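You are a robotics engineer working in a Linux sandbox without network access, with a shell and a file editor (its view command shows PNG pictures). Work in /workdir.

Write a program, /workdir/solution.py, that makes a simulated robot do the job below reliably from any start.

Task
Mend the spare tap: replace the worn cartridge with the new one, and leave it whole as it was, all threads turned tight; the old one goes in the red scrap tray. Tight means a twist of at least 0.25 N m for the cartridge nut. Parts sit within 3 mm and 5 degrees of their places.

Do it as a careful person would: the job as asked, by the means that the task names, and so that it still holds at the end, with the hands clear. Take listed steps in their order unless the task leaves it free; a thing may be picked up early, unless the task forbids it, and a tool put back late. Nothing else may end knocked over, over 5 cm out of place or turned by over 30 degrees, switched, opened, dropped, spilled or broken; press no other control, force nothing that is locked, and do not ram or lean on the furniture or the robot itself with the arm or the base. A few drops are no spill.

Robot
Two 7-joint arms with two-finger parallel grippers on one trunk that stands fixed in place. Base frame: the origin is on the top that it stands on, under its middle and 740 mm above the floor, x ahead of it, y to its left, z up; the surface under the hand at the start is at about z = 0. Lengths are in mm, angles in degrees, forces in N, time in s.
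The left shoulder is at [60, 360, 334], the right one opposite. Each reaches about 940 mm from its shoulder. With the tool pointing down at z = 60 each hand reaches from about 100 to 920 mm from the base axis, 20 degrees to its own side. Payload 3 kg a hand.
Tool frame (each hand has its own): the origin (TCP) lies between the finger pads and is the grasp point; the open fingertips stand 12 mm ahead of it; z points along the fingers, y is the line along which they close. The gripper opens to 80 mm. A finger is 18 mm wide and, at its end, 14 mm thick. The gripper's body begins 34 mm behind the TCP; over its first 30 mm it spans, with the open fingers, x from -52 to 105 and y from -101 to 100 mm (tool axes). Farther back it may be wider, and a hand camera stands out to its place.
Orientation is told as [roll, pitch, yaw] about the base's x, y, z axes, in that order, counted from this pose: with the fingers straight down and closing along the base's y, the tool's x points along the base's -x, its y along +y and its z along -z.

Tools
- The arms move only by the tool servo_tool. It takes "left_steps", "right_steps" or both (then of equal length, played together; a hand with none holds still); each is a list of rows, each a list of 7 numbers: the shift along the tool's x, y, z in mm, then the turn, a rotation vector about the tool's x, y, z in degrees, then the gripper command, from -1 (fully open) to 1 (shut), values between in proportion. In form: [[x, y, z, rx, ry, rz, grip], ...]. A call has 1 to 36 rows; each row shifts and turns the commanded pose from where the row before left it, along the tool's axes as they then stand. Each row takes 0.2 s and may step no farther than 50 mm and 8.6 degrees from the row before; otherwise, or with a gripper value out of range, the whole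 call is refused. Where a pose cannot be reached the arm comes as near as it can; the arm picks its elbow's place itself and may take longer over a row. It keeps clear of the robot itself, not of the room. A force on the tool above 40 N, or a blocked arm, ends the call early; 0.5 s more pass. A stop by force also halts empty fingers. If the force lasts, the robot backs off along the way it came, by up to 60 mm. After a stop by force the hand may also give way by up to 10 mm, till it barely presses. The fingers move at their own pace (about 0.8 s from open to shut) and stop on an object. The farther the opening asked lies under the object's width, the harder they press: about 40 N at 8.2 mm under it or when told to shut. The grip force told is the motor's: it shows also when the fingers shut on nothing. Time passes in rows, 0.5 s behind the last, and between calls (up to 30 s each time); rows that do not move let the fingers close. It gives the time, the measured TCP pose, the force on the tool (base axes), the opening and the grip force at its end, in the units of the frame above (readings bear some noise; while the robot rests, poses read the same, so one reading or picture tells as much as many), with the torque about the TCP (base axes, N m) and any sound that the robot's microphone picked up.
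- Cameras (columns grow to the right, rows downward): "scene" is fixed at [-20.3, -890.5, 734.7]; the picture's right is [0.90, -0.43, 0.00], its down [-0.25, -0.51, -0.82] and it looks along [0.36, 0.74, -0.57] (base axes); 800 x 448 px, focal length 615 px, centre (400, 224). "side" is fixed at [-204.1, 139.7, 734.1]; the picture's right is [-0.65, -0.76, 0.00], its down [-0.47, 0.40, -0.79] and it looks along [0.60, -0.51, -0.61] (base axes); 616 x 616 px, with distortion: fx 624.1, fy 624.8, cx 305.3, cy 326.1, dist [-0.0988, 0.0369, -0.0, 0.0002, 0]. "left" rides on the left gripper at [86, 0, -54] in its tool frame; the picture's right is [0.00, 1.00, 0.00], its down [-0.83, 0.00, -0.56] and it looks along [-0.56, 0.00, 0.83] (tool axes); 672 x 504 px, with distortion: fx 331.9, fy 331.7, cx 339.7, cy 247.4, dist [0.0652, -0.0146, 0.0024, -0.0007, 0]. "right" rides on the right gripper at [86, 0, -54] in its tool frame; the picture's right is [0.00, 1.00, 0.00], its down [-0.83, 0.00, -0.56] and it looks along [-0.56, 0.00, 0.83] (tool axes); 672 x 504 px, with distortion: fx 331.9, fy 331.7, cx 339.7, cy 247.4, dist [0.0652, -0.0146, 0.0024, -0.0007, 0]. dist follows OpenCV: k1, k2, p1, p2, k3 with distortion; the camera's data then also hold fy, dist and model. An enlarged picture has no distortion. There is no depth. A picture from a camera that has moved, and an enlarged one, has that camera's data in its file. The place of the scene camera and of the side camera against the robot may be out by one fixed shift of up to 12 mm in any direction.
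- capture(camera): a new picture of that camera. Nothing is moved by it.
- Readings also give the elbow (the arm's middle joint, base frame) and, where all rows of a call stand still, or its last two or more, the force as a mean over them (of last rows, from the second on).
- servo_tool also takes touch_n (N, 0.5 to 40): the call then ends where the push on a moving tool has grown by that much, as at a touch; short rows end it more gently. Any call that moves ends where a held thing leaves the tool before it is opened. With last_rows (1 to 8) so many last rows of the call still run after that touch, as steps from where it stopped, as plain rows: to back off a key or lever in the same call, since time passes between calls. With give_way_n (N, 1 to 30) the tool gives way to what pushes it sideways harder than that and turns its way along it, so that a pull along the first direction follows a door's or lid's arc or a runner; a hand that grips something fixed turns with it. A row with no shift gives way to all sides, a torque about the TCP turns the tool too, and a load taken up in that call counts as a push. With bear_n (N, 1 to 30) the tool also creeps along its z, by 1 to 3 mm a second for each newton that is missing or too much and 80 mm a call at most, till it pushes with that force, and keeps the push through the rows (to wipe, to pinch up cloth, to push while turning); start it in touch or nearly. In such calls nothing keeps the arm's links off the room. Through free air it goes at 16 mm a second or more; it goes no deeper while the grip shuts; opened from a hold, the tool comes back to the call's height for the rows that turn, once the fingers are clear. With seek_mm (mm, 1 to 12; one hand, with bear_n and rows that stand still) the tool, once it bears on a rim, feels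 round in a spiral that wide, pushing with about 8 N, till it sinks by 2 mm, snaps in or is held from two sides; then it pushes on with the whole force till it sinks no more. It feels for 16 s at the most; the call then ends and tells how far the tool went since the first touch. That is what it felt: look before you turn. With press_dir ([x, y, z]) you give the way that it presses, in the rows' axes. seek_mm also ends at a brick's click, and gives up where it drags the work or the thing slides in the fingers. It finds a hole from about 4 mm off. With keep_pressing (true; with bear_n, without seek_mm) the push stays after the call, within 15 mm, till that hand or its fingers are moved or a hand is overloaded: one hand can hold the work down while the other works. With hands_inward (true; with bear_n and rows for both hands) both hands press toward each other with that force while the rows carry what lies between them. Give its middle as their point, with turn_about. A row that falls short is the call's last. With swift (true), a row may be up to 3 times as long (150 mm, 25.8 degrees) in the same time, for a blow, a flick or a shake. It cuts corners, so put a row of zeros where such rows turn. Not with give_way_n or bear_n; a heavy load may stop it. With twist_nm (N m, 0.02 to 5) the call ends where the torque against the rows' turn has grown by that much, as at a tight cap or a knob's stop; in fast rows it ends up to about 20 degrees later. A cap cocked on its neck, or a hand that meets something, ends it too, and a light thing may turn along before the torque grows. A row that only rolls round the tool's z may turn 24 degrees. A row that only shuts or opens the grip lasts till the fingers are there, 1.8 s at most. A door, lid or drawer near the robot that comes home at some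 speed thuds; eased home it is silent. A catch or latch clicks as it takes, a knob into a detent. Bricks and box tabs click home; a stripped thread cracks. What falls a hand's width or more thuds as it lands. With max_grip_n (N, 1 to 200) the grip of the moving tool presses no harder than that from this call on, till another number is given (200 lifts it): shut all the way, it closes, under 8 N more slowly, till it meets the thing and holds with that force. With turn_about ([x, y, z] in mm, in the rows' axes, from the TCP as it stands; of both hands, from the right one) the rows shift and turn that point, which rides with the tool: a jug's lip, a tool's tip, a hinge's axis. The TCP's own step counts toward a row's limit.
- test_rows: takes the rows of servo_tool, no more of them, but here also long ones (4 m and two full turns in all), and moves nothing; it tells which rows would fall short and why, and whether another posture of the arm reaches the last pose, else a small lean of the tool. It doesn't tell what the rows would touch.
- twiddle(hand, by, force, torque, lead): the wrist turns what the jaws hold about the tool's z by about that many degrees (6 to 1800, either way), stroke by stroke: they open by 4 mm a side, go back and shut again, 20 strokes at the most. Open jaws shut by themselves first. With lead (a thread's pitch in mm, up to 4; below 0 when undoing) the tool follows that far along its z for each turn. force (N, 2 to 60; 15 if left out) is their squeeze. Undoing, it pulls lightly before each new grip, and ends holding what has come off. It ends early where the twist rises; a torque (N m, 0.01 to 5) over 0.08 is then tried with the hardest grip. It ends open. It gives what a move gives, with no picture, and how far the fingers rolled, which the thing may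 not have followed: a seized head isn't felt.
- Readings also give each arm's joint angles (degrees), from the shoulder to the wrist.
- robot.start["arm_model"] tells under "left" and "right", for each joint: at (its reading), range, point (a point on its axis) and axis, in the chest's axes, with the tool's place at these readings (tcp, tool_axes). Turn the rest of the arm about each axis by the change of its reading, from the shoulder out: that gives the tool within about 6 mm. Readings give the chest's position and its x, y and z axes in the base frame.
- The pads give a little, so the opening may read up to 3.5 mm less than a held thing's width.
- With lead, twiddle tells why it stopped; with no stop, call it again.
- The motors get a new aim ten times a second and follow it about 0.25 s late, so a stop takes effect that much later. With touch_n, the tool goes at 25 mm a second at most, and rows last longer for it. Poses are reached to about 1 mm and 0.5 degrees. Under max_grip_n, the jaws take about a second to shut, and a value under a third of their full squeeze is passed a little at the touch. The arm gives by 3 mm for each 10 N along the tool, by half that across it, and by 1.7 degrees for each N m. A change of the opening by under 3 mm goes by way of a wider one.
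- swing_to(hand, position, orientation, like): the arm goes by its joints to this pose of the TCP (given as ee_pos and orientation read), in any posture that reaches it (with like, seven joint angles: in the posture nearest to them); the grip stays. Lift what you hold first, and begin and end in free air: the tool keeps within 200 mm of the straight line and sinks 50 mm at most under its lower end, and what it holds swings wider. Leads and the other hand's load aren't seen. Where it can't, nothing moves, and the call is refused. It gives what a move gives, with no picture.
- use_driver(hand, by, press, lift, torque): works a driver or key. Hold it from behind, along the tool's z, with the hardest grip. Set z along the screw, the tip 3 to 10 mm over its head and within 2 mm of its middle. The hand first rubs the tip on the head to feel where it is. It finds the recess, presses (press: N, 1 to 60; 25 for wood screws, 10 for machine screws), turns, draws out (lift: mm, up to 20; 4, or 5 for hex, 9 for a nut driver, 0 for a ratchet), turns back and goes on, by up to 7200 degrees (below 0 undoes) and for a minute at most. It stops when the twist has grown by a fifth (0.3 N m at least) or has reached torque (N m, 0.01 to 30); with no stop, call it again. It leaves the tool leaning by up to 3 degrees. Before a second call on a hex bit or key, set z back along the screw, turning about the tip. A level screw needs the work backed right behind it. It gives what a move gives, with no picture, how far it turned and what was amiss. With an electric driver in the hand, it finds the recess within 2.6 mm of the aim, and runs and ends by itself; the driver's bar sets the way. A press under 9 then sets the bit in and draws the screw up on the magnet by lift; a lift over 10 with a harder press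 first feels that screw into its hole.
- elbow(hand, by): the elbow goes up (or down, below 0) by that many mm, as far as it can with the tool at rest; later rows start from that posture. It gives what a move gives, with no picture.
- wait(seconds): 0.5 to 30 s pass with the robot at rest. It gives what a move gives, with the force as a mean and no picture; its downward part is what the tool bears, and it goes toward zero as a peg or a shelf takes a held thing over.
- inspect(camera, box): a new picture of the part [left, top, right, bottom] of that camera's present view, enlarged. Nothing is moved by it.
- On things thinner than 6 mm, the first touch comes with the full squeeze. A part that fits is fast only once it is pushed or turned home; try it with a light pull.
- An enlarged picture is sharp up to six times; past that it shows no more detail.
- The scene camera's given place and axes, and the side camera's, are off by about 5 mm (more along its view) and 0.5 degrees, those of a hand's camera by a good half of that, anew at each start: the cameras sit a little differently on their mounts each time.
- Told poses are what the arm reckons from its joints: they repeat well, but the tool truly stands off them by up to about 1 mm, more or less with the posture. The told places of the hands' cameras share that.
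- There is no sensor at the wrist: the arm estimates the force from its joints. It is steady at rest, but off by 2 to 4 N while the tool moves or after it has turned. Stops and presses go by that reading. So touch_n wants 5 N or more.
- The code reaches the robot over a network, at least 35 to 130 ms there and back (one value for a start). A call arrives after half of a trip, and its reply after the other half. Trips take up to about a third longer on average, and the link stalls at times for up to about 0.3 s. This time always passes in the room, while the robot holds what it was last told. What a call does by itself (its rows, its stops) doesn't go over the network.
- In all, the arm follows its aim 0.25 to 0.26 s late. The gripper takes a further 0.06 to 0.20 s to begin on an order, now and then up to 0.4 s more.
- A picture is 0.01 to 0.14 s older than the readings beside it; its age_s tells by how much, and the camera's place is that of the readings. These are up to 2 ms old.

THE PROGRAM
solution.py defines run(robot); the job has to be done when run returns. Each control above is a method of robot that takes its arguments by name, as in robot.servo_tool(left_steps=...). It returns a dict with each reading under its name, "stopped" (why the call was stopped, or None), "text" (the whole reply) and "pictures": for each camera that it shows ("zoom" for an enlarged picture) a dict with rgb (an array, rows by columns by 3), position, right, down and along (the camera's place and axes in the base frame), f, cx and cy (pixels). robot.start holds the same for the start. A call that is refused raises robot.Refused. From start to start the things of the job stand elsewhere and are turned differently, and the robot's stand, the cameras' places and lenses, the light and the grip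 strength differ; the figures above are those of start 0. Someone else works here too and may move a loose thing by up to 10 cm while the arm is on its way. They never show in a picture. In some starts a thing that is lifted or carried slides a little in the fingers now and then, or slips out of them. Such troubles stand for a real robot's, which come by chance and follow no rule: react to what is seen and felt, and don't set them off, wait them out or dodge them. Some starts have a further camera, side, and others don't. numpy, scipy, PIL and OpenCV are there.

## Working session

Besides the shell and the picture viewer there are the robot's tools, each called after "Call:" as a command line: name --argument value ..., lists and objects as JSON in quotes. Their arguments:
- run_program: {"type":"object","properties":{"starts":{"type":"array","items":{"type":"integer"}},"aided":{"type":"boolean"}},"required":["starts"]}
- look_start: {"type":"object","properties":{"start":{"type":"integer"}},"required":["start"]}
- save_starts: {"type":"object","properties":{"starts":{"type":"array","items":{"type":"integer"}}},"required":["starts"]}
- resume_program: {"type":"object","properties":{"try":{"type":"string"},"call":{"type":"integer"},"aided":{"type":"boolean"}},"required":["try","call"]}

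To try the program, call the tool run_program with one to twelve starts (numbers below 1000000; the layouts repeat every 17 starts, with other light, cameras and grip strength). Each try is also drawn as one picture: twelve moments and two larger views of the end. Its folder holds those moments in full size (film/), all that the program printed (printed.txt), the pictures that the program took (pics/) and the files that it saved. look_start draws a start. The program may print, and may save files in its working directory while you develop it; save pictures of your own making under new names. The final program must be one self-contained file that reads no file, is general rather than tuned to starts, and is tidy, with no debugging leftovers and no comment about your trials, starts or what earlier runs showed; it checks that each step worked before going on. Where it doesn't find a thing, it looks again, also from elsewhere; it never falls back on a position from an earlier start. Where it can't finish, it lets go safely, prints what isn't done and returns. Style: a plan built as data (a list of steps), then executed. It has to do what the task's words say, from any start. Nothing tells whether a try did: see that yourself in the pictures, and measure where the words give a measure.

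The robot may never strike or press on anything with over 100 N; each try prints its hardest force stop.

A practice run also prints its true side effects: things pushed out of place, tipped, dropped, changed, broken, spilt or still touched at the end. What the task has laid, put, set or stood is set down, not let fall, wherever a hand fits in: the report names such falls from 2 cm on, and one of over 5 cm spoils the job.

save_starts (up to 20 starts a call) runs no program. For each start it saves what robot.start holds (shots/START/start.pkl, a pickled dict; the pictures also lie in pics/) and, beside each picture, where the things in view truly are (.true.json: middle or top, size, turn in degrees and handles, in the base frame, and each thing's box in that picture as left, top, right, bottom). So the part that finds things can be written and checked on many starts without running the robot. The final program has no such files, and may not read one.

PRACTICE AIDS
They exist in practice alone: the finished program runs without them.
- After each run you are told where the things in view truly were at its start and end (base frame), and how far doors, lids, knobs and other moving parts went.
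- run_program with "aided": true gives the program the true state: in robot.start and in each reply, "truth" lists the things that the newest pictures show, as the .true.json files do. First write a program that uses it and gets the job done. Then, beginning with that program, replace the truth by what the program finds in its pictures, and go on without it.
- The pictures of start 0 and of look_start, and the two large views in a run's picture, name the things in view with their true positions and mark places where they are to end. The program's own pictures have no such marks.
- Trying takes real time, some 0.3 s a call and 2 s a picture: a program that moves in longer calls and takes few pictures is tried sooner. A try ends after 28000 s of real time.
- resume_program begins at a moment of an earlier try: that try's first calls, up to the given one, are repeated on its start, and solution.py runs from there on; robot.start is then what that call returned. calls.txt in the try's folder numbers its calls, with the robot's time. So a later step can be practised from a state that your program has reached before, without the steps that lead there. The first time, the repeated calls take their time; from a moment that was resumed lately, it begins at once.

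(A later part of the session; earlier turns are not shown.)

Call:
resume_program --try "013_start1" --call 259 --aided true

```text
start 1: the program ran to its end; ended at 479 s after 164 calls; force stops 2, the hardest at 40 N; side effects: none; picture: runs/014_start1/film.png
truly, at the start (base frame, mm): new cartridge middle [255.0, -49.0, 33.0], turned -4.0 degrees; tap dome middle [235.0, -200.0, 84.0], turned -90.0 degrees; spare tap lever middle [263.0, -200.0, 121.0], turned -90.0 degrees; red scrap tray top [354.0, -112.0, 4.0], turned 164.0 degrees; leaflet middle [557.0, -234.0, 133.0], turned -91.0 degrees; pink baby bottle middle [390.0, -551.0, 53.0], turned -105.0 degrees; blue baby bottle middle [300.0, -551.0, 53.0], turned -80.0 degrees; yellow baby bottle middle [210.0, -551.0, 53.0], turned -70.0 degrees; scrap tray middle [354.0, -112.0, 13.0], turned -16.0 degrees; leaflet middle [574.0, -786.0, 133.0], turned -90.0 degrees; bottle nipple middle [235.0, -651.0, 19.0], turned -90.0 degrees
truly, at the end (base frame, mm): 
rce on the tool changed by as much as was asked; the commanded pose now lies on the row's line, as far along as the tool got"]
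go t 460.0 p [235.1, -201.3, 144.2] o [-0.4, -0.3, -0.1] F [1.2, 1.1, 0.0] T [-0.19, 0.18, 0.07] w 0.0 g 29.6 
-- -1 0 0
go t 460.8 p [233.8, -199.3, 143.9] o [-0.4, -0.3, -0.1] F [1.9, 1.2, 0.9] T [-0.15, 0.35, 0.13] w 0.0 g 30.0 
go t 462.8 p [233.9, -199.9, 136.7] o [-0.3, -0.3, -0.1] F [-1.6, 1.4, -1.2] T [-0.08, -0.23, 0.0] w 0.0 g 30.0 ["stopped in row 7 (left hand): the force on the tool changed by as much as was asked; the commanded pose now lies on the row's line, as far along as the tool got"]
go t 463.9 p [233.5, -200.0, 143.7] o [0.1, -0.1, -0.1] F [-3.0, 0.4, -3.3] T [-0.11, -0.39, -0.1] w 0.0 g 29.4 
-- 0 0 6
go t 464.7 p [235.1, -200.1, 144.1] o [0.1, 0.0, 6.3] F [-4.1, -0.9, -2.6] T [0.19, -0.47, -0.01] w 0.0 g 29.8 
go t 466.6 p [234.5, -200.4, 136.6] o [0.1, 0.0, 6.2] F [0.0, -2.4, 2.0] T [0.21, -0.08, 0.07] w 0.0 g 29.5 ["stopped in row 7 (left hand): the force on the tool changed by as much as was asked; the commanded pose now lies on the row's line, as far along as the tool got"]
go t 467.6 p [235.7, -199.9, 143.7] o [0.1, 0.0, 6.2] F [0.6, -1.6, 1.8] T [0.03, -0.06, 0.03] w 0.0 g 29.4 
-- 0 0 -10
go t 468.6 p [235.5, -200.0, 144.0] o [-0.1, 0.2, -10.2] F [2.5, 0.4, 1.0] T [-0.16, 0.4, -0.06] w 0.0 g 29.7 
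go t 470.6 p [235.4, -200.1, 136.3] o [-0.1, 0.3, -10.0] F [1.1, -1.5, 1.9] T [0.24, 0.08, 0.15] w 0.0 g 29.6 ["stopped in row 7 (left hand): the force on the tool changed by as much as was asked; the commanded pose now lies on the row's line, as far along as the tool got"]
go t 471.6 p [235.5, -199.9, 144.1] o [0.2, -0.2, -10.0] F [-0.5, -0.7, -0.9] T [-0.02, -0.18, -0.03] w 0.0 g 29.7 
-- 0 0 0
go t 472.6 p [235.4, -200.0, 143.7] o [0.2, -0.1, 0.1] F [-0.2, -2.2, 1.2] T [0.26, -0.07, -0.04] w 0.0 g 29.8 
go t 474.6 p [235.4, -199.7, 136.5] o [0.2, -0.1, -0.1] F [-0.1, 1.8, 0.3] T [-0.12, 0.1, 0.23] w 0.0 g 29.9 ["stopped in row 7 (left hand): the force on the tool changed by as much as was asked; the commanded pose now lies on the row's line, as far along as the tool got"]
bear t 476.2 p [235.4, -199.7, 136.5] o [0.1, -0.2, -0.1] F [-2.14, 8.43, 14.39] T [-0.13, 0.11, 0.2] w 0.0 g 29.5 
jaw t 478.0 p [235.3, -199.5, 136.3] o [0.2, -0.1, -0.1] F [0.33, 2.3, -0.09] T [-0.22, 0.1, 0.18] w 74.7 g 0.0 
go t 479.0 p [234.2, -200.0, 172.9] o [-0.1, 0.1, -0.1] F [0.4, 2.1, -0.8] T [-0.32, 0.09, 0.05] w 74.7 g 0.1
```

```bash
cd /workdir; R=runs/014_start1; cat $R/printed.txt | cut -c1-230 | sed 's/"stopped in row \([0-9]*\).*tool got"/TOUCH/'
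```

```text
start t 316.1 p [233.3, -200.4, 91.1] o [0.8, 0.1, -10.5] F [1.8, 1.2, 0.5] T [-0.1, 0.2, -0.15] w 59.4 g 0.0 ['taken']
    new cartridge [233.0, -200.0, 91.0] -90.0 0 [58.0, 124.0]
    cartridge nut [235.0, -200.0, 85.0] 129.0 0 [74.0, 97.0]
    tap dome [120.0, -159.0, 22.0] -90.0 0 [0.0, 44.0]
    spare tap lever [183.0, -71.0, 13.0] -90.0 0 [0.0, 25.0]
    worn cartridge [353.0, -112.0, 37.0] -91.0 0 [4.0, 70.0]
go t 317.0 p [235.0, -200.3, 92.9] o [0.0, 0.1, -10.0] F [0.5, 1.2, 0.1] T [-0.2, 0.14, -0.11] w 59.4 g 0.0 
     tz [-0.02, -0.03, 0.0]
jaw t 321.9 p [234.7, -200.5, 92.7] o [0.0, 0.1, -9.9] F [0.57, 0.87, 1.01] T [0.28, 0.1, 0.24] w 48.6 g 39.9 
     tz [0.1, 0.12, 0.23]
-1 t 325.8 p [234.7, -200.5, 92.6] o [0.0, 0.1, -9.5] F [-2.1, -2.1, 0.9] T [0.49, -0.08, -0.17] w 48.3 g 40.2 
     tz [-0.04, -0.06, -0.15]
-1 t 329.8 p [234.8, -200.5, 92.5] o [-0.1, -0.2, -8.6] F [-1.4, -1.8, 0.1] T [-0.07, 0.12, -0.53] w 48.3 g 39.8 
     tz [-0.37, -0.13, -0.2]
-1 t 333.7 p [235.0, -200.6, 92.1] o [0.0, -0.2, -7.5] F [0.4, 0.3, 0.0] T [-0.37, 0.22, -0.46] w 48.3 g 39.7 
     tz [-0.32, -0.13, -0.23]
-1 t 337.6 p [234.9, -200.6, 92.0] o [0.0, -0.1, -6.7] F [-0.8, -5.8, 0.3] T [0.88, 0.14, -0.15] w 48.3 g 39.5 
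     tz [-0.19, -0.1, -0.04]
-1 t 341.6 p [234.9, -200.5, 91.8] o [0.0, -0.1, -6.0] F [-1.4, -3.9, 2.1] T [0.8, 0.0, -0.35] w 48.3 g 38.9 
     tz [-0.21, -0.44, -0.42]
-1 t 345.5 p [234.9, -200.5, 91.8] o [0.0, 0.0, -5.2] F [-1.7, -5.3, 2.1] T [0.77, 0.05, -0.45] w 48.3 g 39.0 
     tz [-0.39, -0.3, -0.16]
-1 t 349.5 p [235.0, -200.6, 92.1] o [0.0, 0.0, -4.0] F [-2.0, -3.7, 0.8] T [-0.32, 0.07, -0.43] w 48.3 g 39.3 
     tz [-0.47, -0.39, -0.22]
-1 t 353.4 p [235.0, -200.6, 92.0] o [0.0, 0.1, -3.0] F [-0.7, -2.3, 0.8] T [-0.38, 0.07, -0.51] w 48.3 g 39.6 
     tz [-0.44, -0.03, -0.04]
-1 t 357.4 p [235.0, -200.6, 91.8] o [0.0, 0.0, -2.0] F [-1.9, 2.5, 1.3] T [0.05, -0.05, -0.75] w 48.3 g 39.7 
     tz [-0.36, -0.31, -0.11]
    cartridge nut [235.0, -200.0, 85.0] 131.0 0 [74.0, 97.0]
+2 t 361.4 p [235.4, -200.6, 91.7] o [0.0, 0.1, -2.3] F [-1.4, -3.4, -0.6] T [0.03, 0.01, 0.29] w 48.3 g 39.1 
     tz [0.16, -0.19, -0.13]
+2 t 365.4 p [235.9, -200.4, 92.0] o [-0.2, 0.1, -4.0] F [-1.3, -2.8, -0.6] T [-0.56, -0.11, 0.36] w 48.3 g 39.0 
     tz [0.33, 0.21, -0.03]
+2 t 369.4 p [236.2, -200.4, 92.0] o [-0.3, 0.0, -6.0] F [0.7, -5.2, -0.2] T [0.09, -0.02, 0.7] w 48.3 g 39.3 
     tz [0.56, 0.46, 0.18]
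    cartridge nut [235.0, -200.0, 85.0] 130.0 0 [74.0, 97.0]
+2 t 373.4 p [236.1, -200.5, 92.2] o [-0.3, -0.1, -7.6] F [-0.5, -3.9, -1.4] T [-0.15, -0.02, 0.52] w 48.3 g 39.9 
     tz [0.31, 0.24, 0.19]
+2 t 377.3 p [236.0, -200.5, 92.4] o [-0.3, -0.1, -9.5] F [-1.1, -6.8, -1.4] T [-0.03, 0.03, 0.66] w 48.6 g 40.5 
     tz [0.42, 0.36, 0.31]
+2 t 381.3 p [235.6, -200.5, 92.6] o [-0.3, 0.0, -11.7] F [0.8, -4.9, -0.3] T [0.22, -0.01, 0.6] w 48.6 g 39.9 
     tz [0.4, 0.28, 0.2]
    cartridge nut [235.0, -200.0, 85.0] 129.0 0 [74.0, 97.0]
+2 t 385.3 p [235.3, -200.5, 92.7] o [-0.4, -0.1, -13.9] F [0.7, -4.4, 0.0] T [-0.14, 0.18, 0.49] w 48.6 g 39.8 
     tz [0.33, 0.18, -0.01]
+2 t 389.2 p [235.1, -200.4, 92.8] o [-0.3, -0.2, -16.1] F [1.6, -4.0, 1.3] T [-0.17, 0.3, 0.49] w 48.9 g 39.8 
     tz [0.14, 0.2, 0.19]
+2 t 393.2 p [234.8, -200.2, 92.9] o [-0.1, 0.0, -18.3] F [2.5, -5.0, 1.7] T [0.15, 0.35, 0.42] w 48.9 g 39.8 
     tz [0.44, -0.03, 0.0]
    cartridge nut [235.0, -200.0, 85.0] 129.0 0 [74.0, 97.0]
+2 t 397.3 p [235.3, -200.4, 92.8] o [-0.1, 0.1, -20.3] F [2.5, -6.2, 1.4] T [0.12, 0.34, 0.31] w 48.6 g 39.3 
     tz [0.17, 0.11, 0.05]
+2 t 401.2 p [234.8, -200.2, 92.9] o [0.0, 0.0, -22.5] F [1.3, -1.9, 3.5] T [0.28, 0.18, 0.13] w 48.6 g 40.0 
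     tz [0.04, -0.21, -0.22]
+2 t 405.2 p [235.5, -200.7, 92.6] o [-0.2, 0.0, -24.9] F [1.9, -7.3, 0.7] T [0.28, 0.12, 0.13] w 48.3 g 40.2 
     tz [-0.1, -0.22, -0.16]
    cartridge nut [235.0, -200.0, 85.0] 128.0 0 [74.0, 97.0]
+2 t 409.2 p [234.9, -200.1, 92.7] o [-0.2, 0.0, -26.7] F [-0.2, -5.8, 1.3] T [0.37, -0.02, -0.08] w 48.3 g 39.3 
     tz [-0.15, -0.07, -0.32]
+2 t 413.2 p [235.3, -200.4, 92.7] o [-0.2, 0.0, -28.2] F [1.0, -3.6, 0.7] T [-0.39, 0.27, 0.27] w 48.0 g 38.5 
     tz [0.23, 0.04, 0.0]
jaw t 418.3 p [235.3, -200.3, 92.8] o [-0.2, -0.1, -28.8] F [0.96, -1.9, -0.64] T [0.2, 0.2, -0.12] w 75.0 g 0.0 
     tz [-0.11, -0.13, -0.13]
    cartridge nut [235.0, -200.0, 85.0] 128.0 0 [74.0, 97.0]
go t 422.9 p [235.5, -199.3, 159.7] o [0.0, -0.1, 0.3] F [-0.4, 0.7, 0.0] T [-0.03, -0.03, -0.14] w 75.0 g 0.1 
go t 424.3 p [119.9, -158.9, 159.8] o [-0.2, -0.3, -0.1] F [0.0, -1.1, 0.1] T [0.3, -0.06, -0.15] w 75.0 g 0.0 
go t 425.7 p [119.9, -159.6, 31.4] o [0.0, 0.0, -0.1] F [1.1, 0.1, 1.3] T [0.07, 0.07, 0.0] w 75.0 g 0.0 
jaw t 427.4 p [119.9, -159.3, 31.4] o [0.0, -0.1, -0.1] F [1.15, 0.39, 0.26] T [-0.06, 0.12, -0.04] w 54.3 g 40.2 
go t 430.0 p [119.8, -159.0, 169.6] o [0.1, 0.1, -0.2] F [0.3, 1.7, 0.6] T [-0.19, -0.03, 0.06] w 0.0 g 26.9 ['stopped in row 7 (left hand): the held thing left the tool; the commanded pose is now the measured one']
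go t 431.3 p [235.4, -199.7, 170.2] o [0.2, 0.2, -0.3] F [-0.5, 0.2, 0.5] T [-0.06, 0.06, -0.04] w 0.0 g 27.2 
go t 432.7 p [237.1, -200.2, 136.6] o [0.0, 0.0, -0.3] F [0.8, -0.1, 2.5] T [0.23, 0.01, 0.13] w 0.0 g 27.5 
go t 433.8 p [237.1, -200.2, 136.6] o [0.1, 0.1, -0.3] F [-0.3, 0.4, 0.7] T [-0.08, -0.04, -0.19] w 0.0 g 27.5 ["stopped in row 3 (left hand): the force on the tool changed by as much as was asked; the commanded pose now lies on t
go t 434.6 p [237.0, -200.2, 136.6] o [0.0, 0.1, 0.2] F [-0.5, 0.9, 2.6] T [-0.12, 0.04, -0.16] w 0.0 g 26.9 
go t 435.4 p [237.0, -200.3, 136.6] o [0.1, 0.0, 0.3] F [2.1, 4.9, 5.2] T [-0.17, 0.03, -0.15] w 0.0 g 27.5 
go t 436.5 p [236.3, -200.6, 136.5] o [0.1, 0.1, 0.3] F [0.8, 0.9, 1.4] T [-0.01, -0.04, 0.02] w 0.0 g 26.6 ["stopped in row 3 (left hand): the force on the tool changed by as much as was asked; the commanded pose now lies on the 
go t 437.3 p [234.6, -201.5, 136.7] o [-0.3, -0.3, 0.3] F [2.2, 1.9, 2.4] T [0.04, -0.01, -0.12] w 0.0 g 27.3 
go t 438.1 p [234.5, -201.5, 136.7] o [-0.4, -0.3, 0.3] F [2.9, 0.6, 4.2] T [0.01, -0.04, -0.11] w 0.0 g 26.7 
go t 439.3 p [234.2, -200.8, 136.3] o [-0.4, -0.2, 0.2] F [-0.3, -0.7, 0.7] T [0.21, -0.05, 0.03] w 0.0 g 26.8 ["stopped in row 3 (left hand): the force on the tool changed by as much as was asked; the commanded pose now lies on t
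bear t 440.9 p [234.2, -200.8, 136.3] o [-0.3, -0.2, 0.3] F [-2.17, 6.3, 14.24] T [0.27, -0.06, 0.06] w 0.0 g 27.3 
jaw t 442.9 p [234.2, -200.6, 136.2] o [-0.3, -0.1, 0.3] F [-0.21, 0.16, 1.82] T [-0.04, -0.01, -0.01] w 74.7 g 0.1 
go t 443.8 p [234.1, -199.6, 154.1] o [0.1, 0.1, -0.3] F [0.4, 0.7, 0.0] T [-0.05, 0.0, 0.05] w 74.7 g 0.1 
go t 445.3 p [156.2, -70.1, 153.7] o [0.0, 0.1, -0.2] F [-0.4, -0.6, 1.8] T [0.12, -0.09, 0.13] w 74.7 g 0.1 
go t 446.9 p [156.1, -70.0, 12.8] o [0.5, 0.5, -0.1] F [0.3, -0.3, 1.9] T [0.01, 0.0, 0.02] w 74.7 g 0.0 ['stopped in row 4 (left hand): the force on the tool passed its limit at 40 N (the readings are from after the stop); the co
jaw t 448.7 p [156.1, -70.1, 12.7] o [0.5, 0.5, -0.1] F [0.85, -0.5, 0.42] T [0.12, 0.06, 0.1] w 0.0 g 30.2 
go t 450.9 p [154.2, -70.8, 159.9] o [0.0, 0.0, -0.1] F [1.1, -0.1, -0.2] T [0.17, -0.05, 0.03] w 0.0 g 29.5 
go t 452.2 p [234.2, -200.5, 160.0] o [0.3, 0.1, -0.1] F [-0.3, 0.1, 2.1] T [-0.12, -0.02, 0.04] w 0.0 g 29.9 
-- 2 0 0
go t 453.2 p [236.4, -200.6, 143.9] o [0.1, 0.0, -0.1] F [-1.2, 0.2, 1.7] T [-0.01, -0.16, 0.13] w 0.0 g 29.3 
go t 455.2 p [236.5, -200.6, 136.4] o [0.1, 0.0, -0.1] F [1.2, -0.1, 1.7] T [0.17, 0.15, -0.21] w 0.0 g 30.2 ["stopped in row 7 (left hand): the force on the tool changed by as much as was asked; the commanded pose now lies on the
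go t 456.2 p [237.4, -200.2, 144.1] o [0.1, -0.1, -0.1] F [0.6, -0.1, -0.5] T [0.05, 0.04, -0.1] w 0.0 g 30.1 
-- 0 -1.5 0
go t 457.0 p [234.9, -201.6, 143.6] o [0.1, -0.1, -0.1] F [1.5, 0.3, -0.2] T [0.04, 0.03, -0.22] w 0.0 g 29.4 
go t 459.0 p [235.0, -201.5, 136.5] o [0.1, 0.0, -0.1] F [-0.1, 1.0, 1.1] T [-0.13, 0.32, 0.09] w 0.0 g 29.9 ["stopped in row 7 (left hand): the force on the tool changed by as much as was asked; the commanded pose now lies on the
go t 460.0 p [235.1, -201.3, 144.2] o [-0.4, -0.3, -0.1] F [1.2, 1.1, 0.0] T [-0.19, 0.18, 0.07] w 0.0 g 29.6 
-- -1 0 0
go t 460.8 p [233.8, -199.3, 143.9] o [-0.4, -0.3, -0.1] F [1.9, 1.2, 0.9] T [-0.15, 0.35, 0.13] w 0.0 g 30.0 
go t 462.8 p [233.9, -199.9, 136.7] o [-0.3, -0.3, -0.1] F [-1.6, 1.4, -1.2] T [-0.08, -0.23, 0.0] w 0.0 g 30.0 ["stopped in row 7 (left hand): the force on the tool changed by as much as was asked; the commanded pose now lies on 
go t 463.9 p [233.5, -200.0, 143.7] o [0.1, -0.1, -0.1] F [-3.0, 0.4, -3.3] T [-0.11, -0.39, -0.1] w 0.0 g 29.4 
-- 0 0 6
go t 464.7 p [235.1, -200.1, 144.1] o [0.1, 0.0, 6.3] F [-4.1, -0.9, -2.6] T [0.19, -0.47, -0.01] w 0.0 g 29.8 
go t 466.6 p [234.5, -200.4, 136.6] o [0.1, 0.0, 6.2] F [0.0, -2.4, 2.0] T [0.21, -0.08, 0.07] w 0.0 g 29.5 ["stopped in row 7 (left hand): the force on the tool changed by as much as was asked; the commanded pose now lies on the 
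go t 467.6 p [235.7, -199.9, 143.7] o [0.1, 0.0, 6.2] F [0.6, -1.6, 1.8] T [0.03, -0.06, 0.03] w 0.0 g 29.4 
-- 0 0 -10
go t 468.6 p [235.5, -200.0, 144.0] o [-0.1, 0.2, -10.2] F [2.5, 0.4, 1.0] T [-0.16, 0.4, -0.06] w 0.0 g 29.7 
go t 470.6 p [235.4, -200.1, 136.3] o [-0.1, 0.3, -10.0] F [1.1, -1.5, 1.9] T [0.24, 0.08, 0.15] w 0.0 g 29.6 ["stopped in row 7 (left hand): the force on the tool changed by as much as was asked; the commanded pose now lies on th
go t 471.6 p [235.5, -199.9, 144.1] o [0.2, -0.2, -10.0] F [-0.5, -0.7, -0.9] T [-0.02, -0.18, -0.03] w 0.0 g 29.7 
-- 0 0 0
go t 472.6 p [235.4, -200.0, 143.7] o [0.2, -0.1, 0.1] F [-0.2, -2.2, 1.2] T [0.26, -0.07, -0.04] w 0.0 g 29.8 
go t 474.6 p [235.4, -199.7, 136.5] o [0.2, -0.1, -0.1] F [-0.1, 1.8, 0.3] T [-0.12, 0.1, 0.23] w 0.0 g 29.9 ["stopped in row 7 (left hand): the force on the tool changed by as much as was asked; the commanded pose now lies on the
bear t 476.2 p [235.4, -199.7, 136.5] o [0.1, -0.2, -0.1] F [-2.14, 8.43, 14.39] T [-0.13, 0.11, 0.2] w 0.0 g 29.5 
jaw t 478.0 p [235.3, -199.5, 136.3] o [0.2, -0.1, -0.1] F [0.33, 2.3, -0.09] T [-0.22, 0.1, 0.18] w 74.7 g 0.0 
go t 479.0 p [234.2, -200.0, 172.9] o [-0.1, 0.1, -0.1] F [0.4, 2.1, -0.8] T [-0.32, 0.09, 0.05] w 74.7 g 0.1 
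```

```bash
cd /workdir; ls; ls dev my runs; cat dev/lib0.py dev/lib1.py
```

```text
dev
my
pics
runs
shots
solution.py
start0
dev:
e1.py
e10.py
e2.py
e3.py
e4.py
e5.py
e6.py
e7.py
e8.py
e9.py
lib0.py
lib1.py
meas.py
mont.py

my:
m1.png
m2.png
scene_a.png
scene_b.png
scene_c.png

runs:
002_start1
003_start1
004_start1
005_start1
006_start1
007_start1
008_start1
009_start1
010_start1
011_start1
012_start1
013_start1
014_start1
import math, pickle, json
import numpy as np, cv2
from scipy.spatial.transform import Rotation as Rot
DOWN = np.diag([-1.0, 1.0, -1.0])
def frame(rpy): return Rot.from_euler('xyz', rpy, degrees=True).as_matrix() @ DOWN
def rpy_of(R): return Rot.from_matrix(R @ DOWN).as_euler('xyz', degrees=True)
class Arm:
    def __init__(s, robot, hand):
        s.robot, s.hand = robot, hand
        s.take(robot.start)
        s.grip = max(-1,1 - s.width / 40) if s.r[hand+'_grasp_force']<3 else 1
    def take(s, r):
        s.r = r; h = s.hand
        s.p = np.array(r[h+'_ee_pos'], float); s.R = frame(r[h+'_orientation']); s.width = r[h+'_width']
        s.force = np.array(r[h+'_contact_force']); s.torque = np.array(r[h+'_ft_torque']); s.q=r[h+'_joint angles']
        return r
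    def log(s, tag):
        r=s.r;h=s.hand
        extra=[l for l in r['text'].split('\n') if not l.startswith(('left_','right_','chest','clock','left joints','right joints'))]
        print(tag, 't',r['clock'], 'p', r[h+'_ee_pos'], 'o', r[h+'_orientation'], 'F', r[h+'_contact_force'], 'T', r[h+'_ft_torque'], 'w', s.width, 'g', r[h+'_grasp_force'], 'stop', r['stopped'], extra)
    def rows(s, p, R, mm=40, deg=8, p0=None, R0=None):
        p0 = s.p if p0 is None else p0; R0 = s.R if R0 is None else R0
        p=np.array(p,float)
        rv = Rot.from_matrix(R0.T @ R).as_rotvec()
        n = max(1, math.ceil(np.linalg.norm(p-p0)/mm), math.ceil(np.degrees(np.linalg.norm(rv))/deg))
        out = []
        for i in range(n):
            Ri = R0 @ Rot.from_rotvec(rv*i/n).as_matrix()
            out.append([*map(float,Ri.T @ (p-p0)/n), *map(float,np.degrees(rv)/n), s.grip])
        return out
    def servo(s, rows, **kw):
        for i in range(0, len(rows), 36):
            r = s.take(s.robot.servo_tool(**{s.hand+'_steps': rows[i:i+36]}, **kw))
            if r['stopped']: break
        return r
    def go(s, p, rpy=None, mm=40, deg=8, tag='go', **kw):
        R = s.R if rpy is None else frame(rpy)
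        r=s.servo(s.rows(p, R, mm, deg), **kw); s.log(tag); return r
    def jaw(s, w, **kw):
        s.grip = float(np.clip(1 - w/40, -1, 1))
        r=s.servo([[0,0,0,0,0,0,s.grip]], **kw); s.log('jaw'); return r
    def test(s,p,rpy):
        R=frame(rpy)
        row=[*map(float,s.R.T@(np.array(p)-s.p)),*map(float,Rot.from_matrix(s.R.T@R).as_rotvec(degrees=True)),s.grip]
        r=s.robot.test_rows(**{s.hand+'_steps':[row]})
        print('test',p,rpy,{k:v for k,v in r.items() if k!='pictures'})
        return r
    def swing(s,p,rpy,**kw):
        r=s.take(s.robot.swing_to(hand=s.hand,position=list(map(float,p)),orientation=list(map(float,rpy)),**kw)); s.log('swing'); return r
    def twiddle(s,**kw):
        r=s.take(s.robot.twiddle(hand=s.hand,**kw)); s.log('twiddle %s'%kw); return r
def save(name, pic):
    cv2.imwrite(name+'.png', pic['rgb'][:,:,::-1]); pickle.dump(dict(pic), open(name+'.pkl','wb'))
def project(pic, P):
    d = np.atleast_2d(P) - pic['position']
    x, y, z = d @ pic['right'], d @ pic['down'], d @ pic['along']
    x, y = x/z, y/z
    if 'dist' in pic:
        k1,k2,p1,p2,k3 = pic['dist']; r2 = x*x+y*y; g = 1+r2*(k1+r2*(k2+r2*k3))
        x, y = x*g+2*p1*x*y+p2*(r2+2*x*x), y*g+p1*(r2+2*y*y)+2*p2*x*y
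    return np.stack([pic['f']*x+pic['cx'], pic.get('fy',pic['f'])*y+pic['cy']], -1)
def zoom(robot, cam, P, half, name, pic=None):
    pic = pic or robot.capture(camera=cam)['pictures'][cam]
    u,v = project(pic, np.array(P,float))[0]
    h = half*pic['f']/((np.array(P)-pic['position'])@pic['along'])
    H,W=pic['rgb'].shape[:2]
    r = robot.inspect(camera=cam, box=[int(max(0,u-h)),int(max(0,v-h)),int(min(W,u+h)),int(min(H,v+h))])
    save(name, r['pictures']['zoom']); return r
def truth(r):
    t=r.get('truth')
    if isinstance(t,dict): t=t.get('things',t)
    return {o['name']:o for o in (t or [])}

def tr(robot,cam='right',names=('tap','cart','nut')):
    r=robot.capture(camera=cam)
    for n,o in truth(r).items():
        if any(w in n for w in names): print('   ',n,o['centre'],o['yaw'],o['tilt'],o['foot_top_z'])
    return r['pictures'][cam]
class Arm(Arm):
    def __init__(s,robot,hand):
        super().__init__(robot,hand); s.sync()
    def sync(s): s.cp,s.cR=s.p.copy(),s.R.copy()
    def log(s, tag):
        r=s.r;h=s.hand
        extra=[l[:230] for l in r['text'].split('\n') if not l.startswith(('left_','right_','chest','clock','left joints','right joints','stops so'))]
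        print(tag, 't',r['clock'], 'p', r[h+'_ee_pos'], 'o', r[h+'_orientation'], 'F', r.get(h+'_mean force',r[h+'_contact_force']), 'T', r[h+'_ft_torque'], 'w', s.width, 'g', r[h+'_grasp_force'], extra or '')
    def rows(s,p,R,mm=40,deg=8): return super().rows(p,R,mm,deg,s.cp,s.cR)
    def servo(s, rows, **kw):
        r=super().servo(rows,**kw)
        for row in rows:
            s.cp=s.cp+s.cR@np.array(row[:3]); s.cR=s.cR@Rot.from_rotvec(row[3:6],degrees=True).as_matrix()
        s.grip=rows[-1][6]
        if 'out of reach' in r['text']:
            s.log('SHORT'); raise RuntimeError('short')
        if r['stopped'] or 'bear_n' in kw or 'give_way_n' in kw: s.sync()
        return r
    def roll(s,deg,step=24,grip=None):
        n=math.ceil(abs(deg)/step)
        return [[0,0,0,0,0,deg/n,s.grip if grip is None else grip]]*n
    def still(s,n=1,grip=None): return [[0,0,0,0,0,0,s.grip if grip is None else grip]]*n
    def swing(s,*a,**k):
        r=super().swing(*a,**k); s.sync(); return r
```

```bash
cd /workdir; cat dev/e10.py; cat dev/meas.py; cat dev/mont.py; ls shots/1 shots/1/pics; cat shots/1/pics/*left*.true.json | head -80
```

```text
def run(robot):
    L=Arm(robot,'left'); Rr=Arm(robot,'right'); x,y=235,-200
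    L.log('start'); tr(robot)
    def tq():
        v=[L.take(robot.wait(seconds=0.5))['left_ft_torque'][2] for _ in range(3)]
        print('     tz',v)
    L.go([x,y,92.5],[0,0,-10]); tq()
    L.jaw(0,max_grip_n=200); tq()
    for i in range(9):
        L.servo(L.roll(-1)); L.log('-1'); tq()
    tr(robot,names=('nut',))
    for i in range(14):
        L.servo(L.roll(2)); L.log('+2'); tq()
        if i%3==2: tr(robot,names=('nut',))
    L.jaw(75); tq()
    tr(robot,names=('nut',))
    L.go([x,y,160],[0,0,0])
    L.go([120,-159.5,160],[0,0,0])
    L.go([120,-159.5,32],[0,0,0])
    L.jaw(0)
    L.go([120,-159.5,170],[0,0,0],mm=20)
    L.go([x,y,170],[0,0,0])
    for dx,dy in ((2,0),(0,-1.5),(0,0)):
        L.go([x+dx,y+dy,135],[0,0,0],mm=10)
        L.go([x+dx,y+dy,88],[0,0,0],mm=3,touch_n=10)
        tr(robot,names=('dome',))
        if dx or dy: L.go([x+dx,y+dy,135],[0,0,0],mm=5)
    L.servo(L.still(5),bear_n=15); L.log('bear')
    L.jaw(75);tr(robot,names=('dome',))
    L.go([x,y,160],[0,0,0])
    L.go([155.5,-71,160],[0,0,0])
    L.go([155.5,-71,15],[0,0,0])
    L.jaw(0)
    L.go([155.5,-71,160],[0,0,0],mm=20)
    L.go([x,y,160],[0,0,0])
    for dx,dy,dw in ((2,0,0),(0,-1.5,0),(-1,0,0),(0,0,6),(0,0,-10),(0,0,0)):
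        print('--',dx,dy,dw)
        L.go([x+dx,y+dy,144],[0,0,dw],mm=10)
        L.go([x+dx,y+dy,117],[0,0,dw],mm=2,touch_n=10)
        tr(robot,names=('lever',))
        if dx or dy or dw: L.go([x+dx,y+dy,144],[0,0,dw],mm=5)
    L.servo(L.still(5),bear_n=15); L.log('bear')
    L.jaw(75)
    L.go([x,y,180],[0,0,0]);tr(robot)
import sys; sys.path.insert(0,'dev')
from lib0 import *
def plane_view(pic, origin, ex, ey, xs, ys, res=10):
    gx,gy=np.meshgrid(np.arange(xs[0],xs[1],1/res),np.arange(ys[1],ys[0],-1/res))
    P=np.array(origin,float)+gx[...,None]*np.array(ex)+gy[...,None]*np.array(ey)
    uv=project(pic,P.reshape(-1,3)).reshape(*gx.shape,2).astype(np.float32)
    im=cv2.remap(pic['rgb'][:,:,::-1],uv[...,0]-.5,uv[...,1]-.5,cv2.INTER_CUBIC)
    im=np.ascontiguousarray(im)
    ov=im.copy()
    for x in range(int(np.ceil(xs[0]/5)*5),xs[1],5):
        u=int((x-xs[0])*res); cv2.line(ov,(u,0),(u,im.shape[0]),(255,255,0),1)
    for y in range(int(np.ceil(ys[0]/5)*5),ys[1],5):
        v=int((ys[1]-y)*res); cv2.line(ov,(0,v),(im.shape[1],v),(255,255,0),1)
    im=cv2.addWeighted(im,.8,ov,.2,0)
    for x in range(int(np.ceil(xs[0]/10)*10),xs[1],10): cv2.putText(im,str(x),(int((x-xs[0])*res)+1,im.shape[0]-4),0,.4,(0,255,255))
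    for y in range(int(np.ceil(ys[0]/5)*5),ys[1],5): cv2.putText(im,str(y),(1,int((ys[1]-y)*res)-1),0,.4,(0,255,255))
    return im
def side_view(pic,xy,xs,zs,res=10):
    d=np.array([*xy,0])-pic['position']; d[2]=0; d/=np.linalg.norm(d)
    return plane_view(pic,[*xy,0],[d[1],-d[0],0],[0,0,1],xs,zs,res)
def load(p): return pickle.load(open(p,'rb'))
import sys,cv2,numpy as np
def mont(out,files,cols=2,rot=False,w=None):
    ims=[cv2.imread(f) if isinstance(f,str) else f for f in files]
    if rot: ims=[cv2.rotate(i,cv2.ROTATE_180) for i in ims]
    if w: ims=[cv2.resize(i,(w,int(i.shape[0]*w/i.shape[1])),interpolation=cv2.INTER_AREA) for i in ims]
    H=max(i.shape[0] for i in ims);W=max(i.shape[1] for i in ims)
    rows=-(-len(ims)//cols)
    M=np.zeros((rows*H,cols*W,3),np.uint8)
    for k,i in enumerate(ims):
        y,x=k//cols*H,k%cols*W
        M[y:y+i.shape[0],x:x+i.shape[1]]=i
        if isinstance(files[k],str): cv2.putText(M,'/'.join(files[k].replace('/pics','').split('/')[-2:])[:-4],(x+4,y+14),0,0.45,(0,255,255),1)
    cv2.imwrite(out,M)
if __name__=='__main__':
    import argparse
    a=argparse.ArgumentParser();a.add_argument('out');a.add_argument('files',nargs='+');a.add_argument('-c',type=int,default=2);a.add_argument('-r',action='store_true');a.add_argument('-w',type=int)
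    a=a.parse_args();mont(a.out,a.files,a.c,a.r,a.w)
shots/1:
pics
start.pkl

shots/1/pics:
000_left.json
000_left.png
000_left.true.json
000_right.json
000_right.png
000_right.true.json
000_scene.json
000_scene.png
000_scene.true.json
000_side.json
000_side.png
000_side.true.json
{"time_s": 0.0, "things": [{"name": "new cartridge", "centre": [255.0, -49.0, 33.0], "size": [35.0, 38.0, 66.0], "yaw": -4.0, "tilt": 0, "foot_top_z": [0.0, 66.0]}, {"name": "tap dome", "centre": [235.0, -200.0, 84.0], "size": [55.0, 55.0, 44.0], "yaw": -90.0, "tilt": 0, "foot_top_z": [62.0, 106.0]}, {"name": "spare tap lever", "centre": [263.0, -200.0, 121.0], "size": [38.0, 93.0, 25.0], "yaw": -90.0, "tilt": 0, "foot_top_z": [108.0, 133.0]}, {"name": "red scrap tray", "top": [354.0, -112.0, 4.0], "size": [90.0, 90.0], "yaw": 164.0}, {"name": "leaflet", "centre": [557.0, -234.0, 133.0], "size": [420.0, 193.0, 265.0], "yaw": -91.0, "tilt": 0, "foot_top_z": [0.0, 265.0], "box": [-11, 1, 463, 287]}, {"name": "pink baby bottle", "centre": [390.0, -551.0, 53.0], "size": [52.0, 52.0, 105.0], "yaw": -105.0, "tilt": 0, "foot_top_z": [0.0, 105.0]}, {"name": "blue baby bottle", "centre": [300.0, -551.0, 53.0], "size": [52.0, 52.0, 105.0], "yaw": -80.0, "tilt": 0, "foot_top_z": [0.0, 105.0]}, {"name": "yellow baby bottle", "centre": [210.0, -551.0, 53.0], "size": [52.0, 52.0, 105.0], "yaw": -70.0, "tilt": 0, "foot_top_z": [0.0, 105.0]}, {"name": "scrap tray", "centre": [354.0, -112.0, 13.0], "size": [100.0, 100.0, 25.0], "yaw": -16.0, "tilt": 0, "foot_top_z": [0.0, 25.0]}, {"name": "leaflet", "centre": [574.0, -786.0, 133.0], "size": [420.0, 193.0, 265.0], "yaw": -90.0, "tilt": 0, "foot_top_z": [0.0, 265.0]}, {"name": "bottle nipple", "centre": [235.0, -651.0, 19.0], "size": [34.0, 34.0, 37.0], "yaw": -90.0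, "tilt": 0, "foot_top_z": [0.0, 37.0]}]}
```

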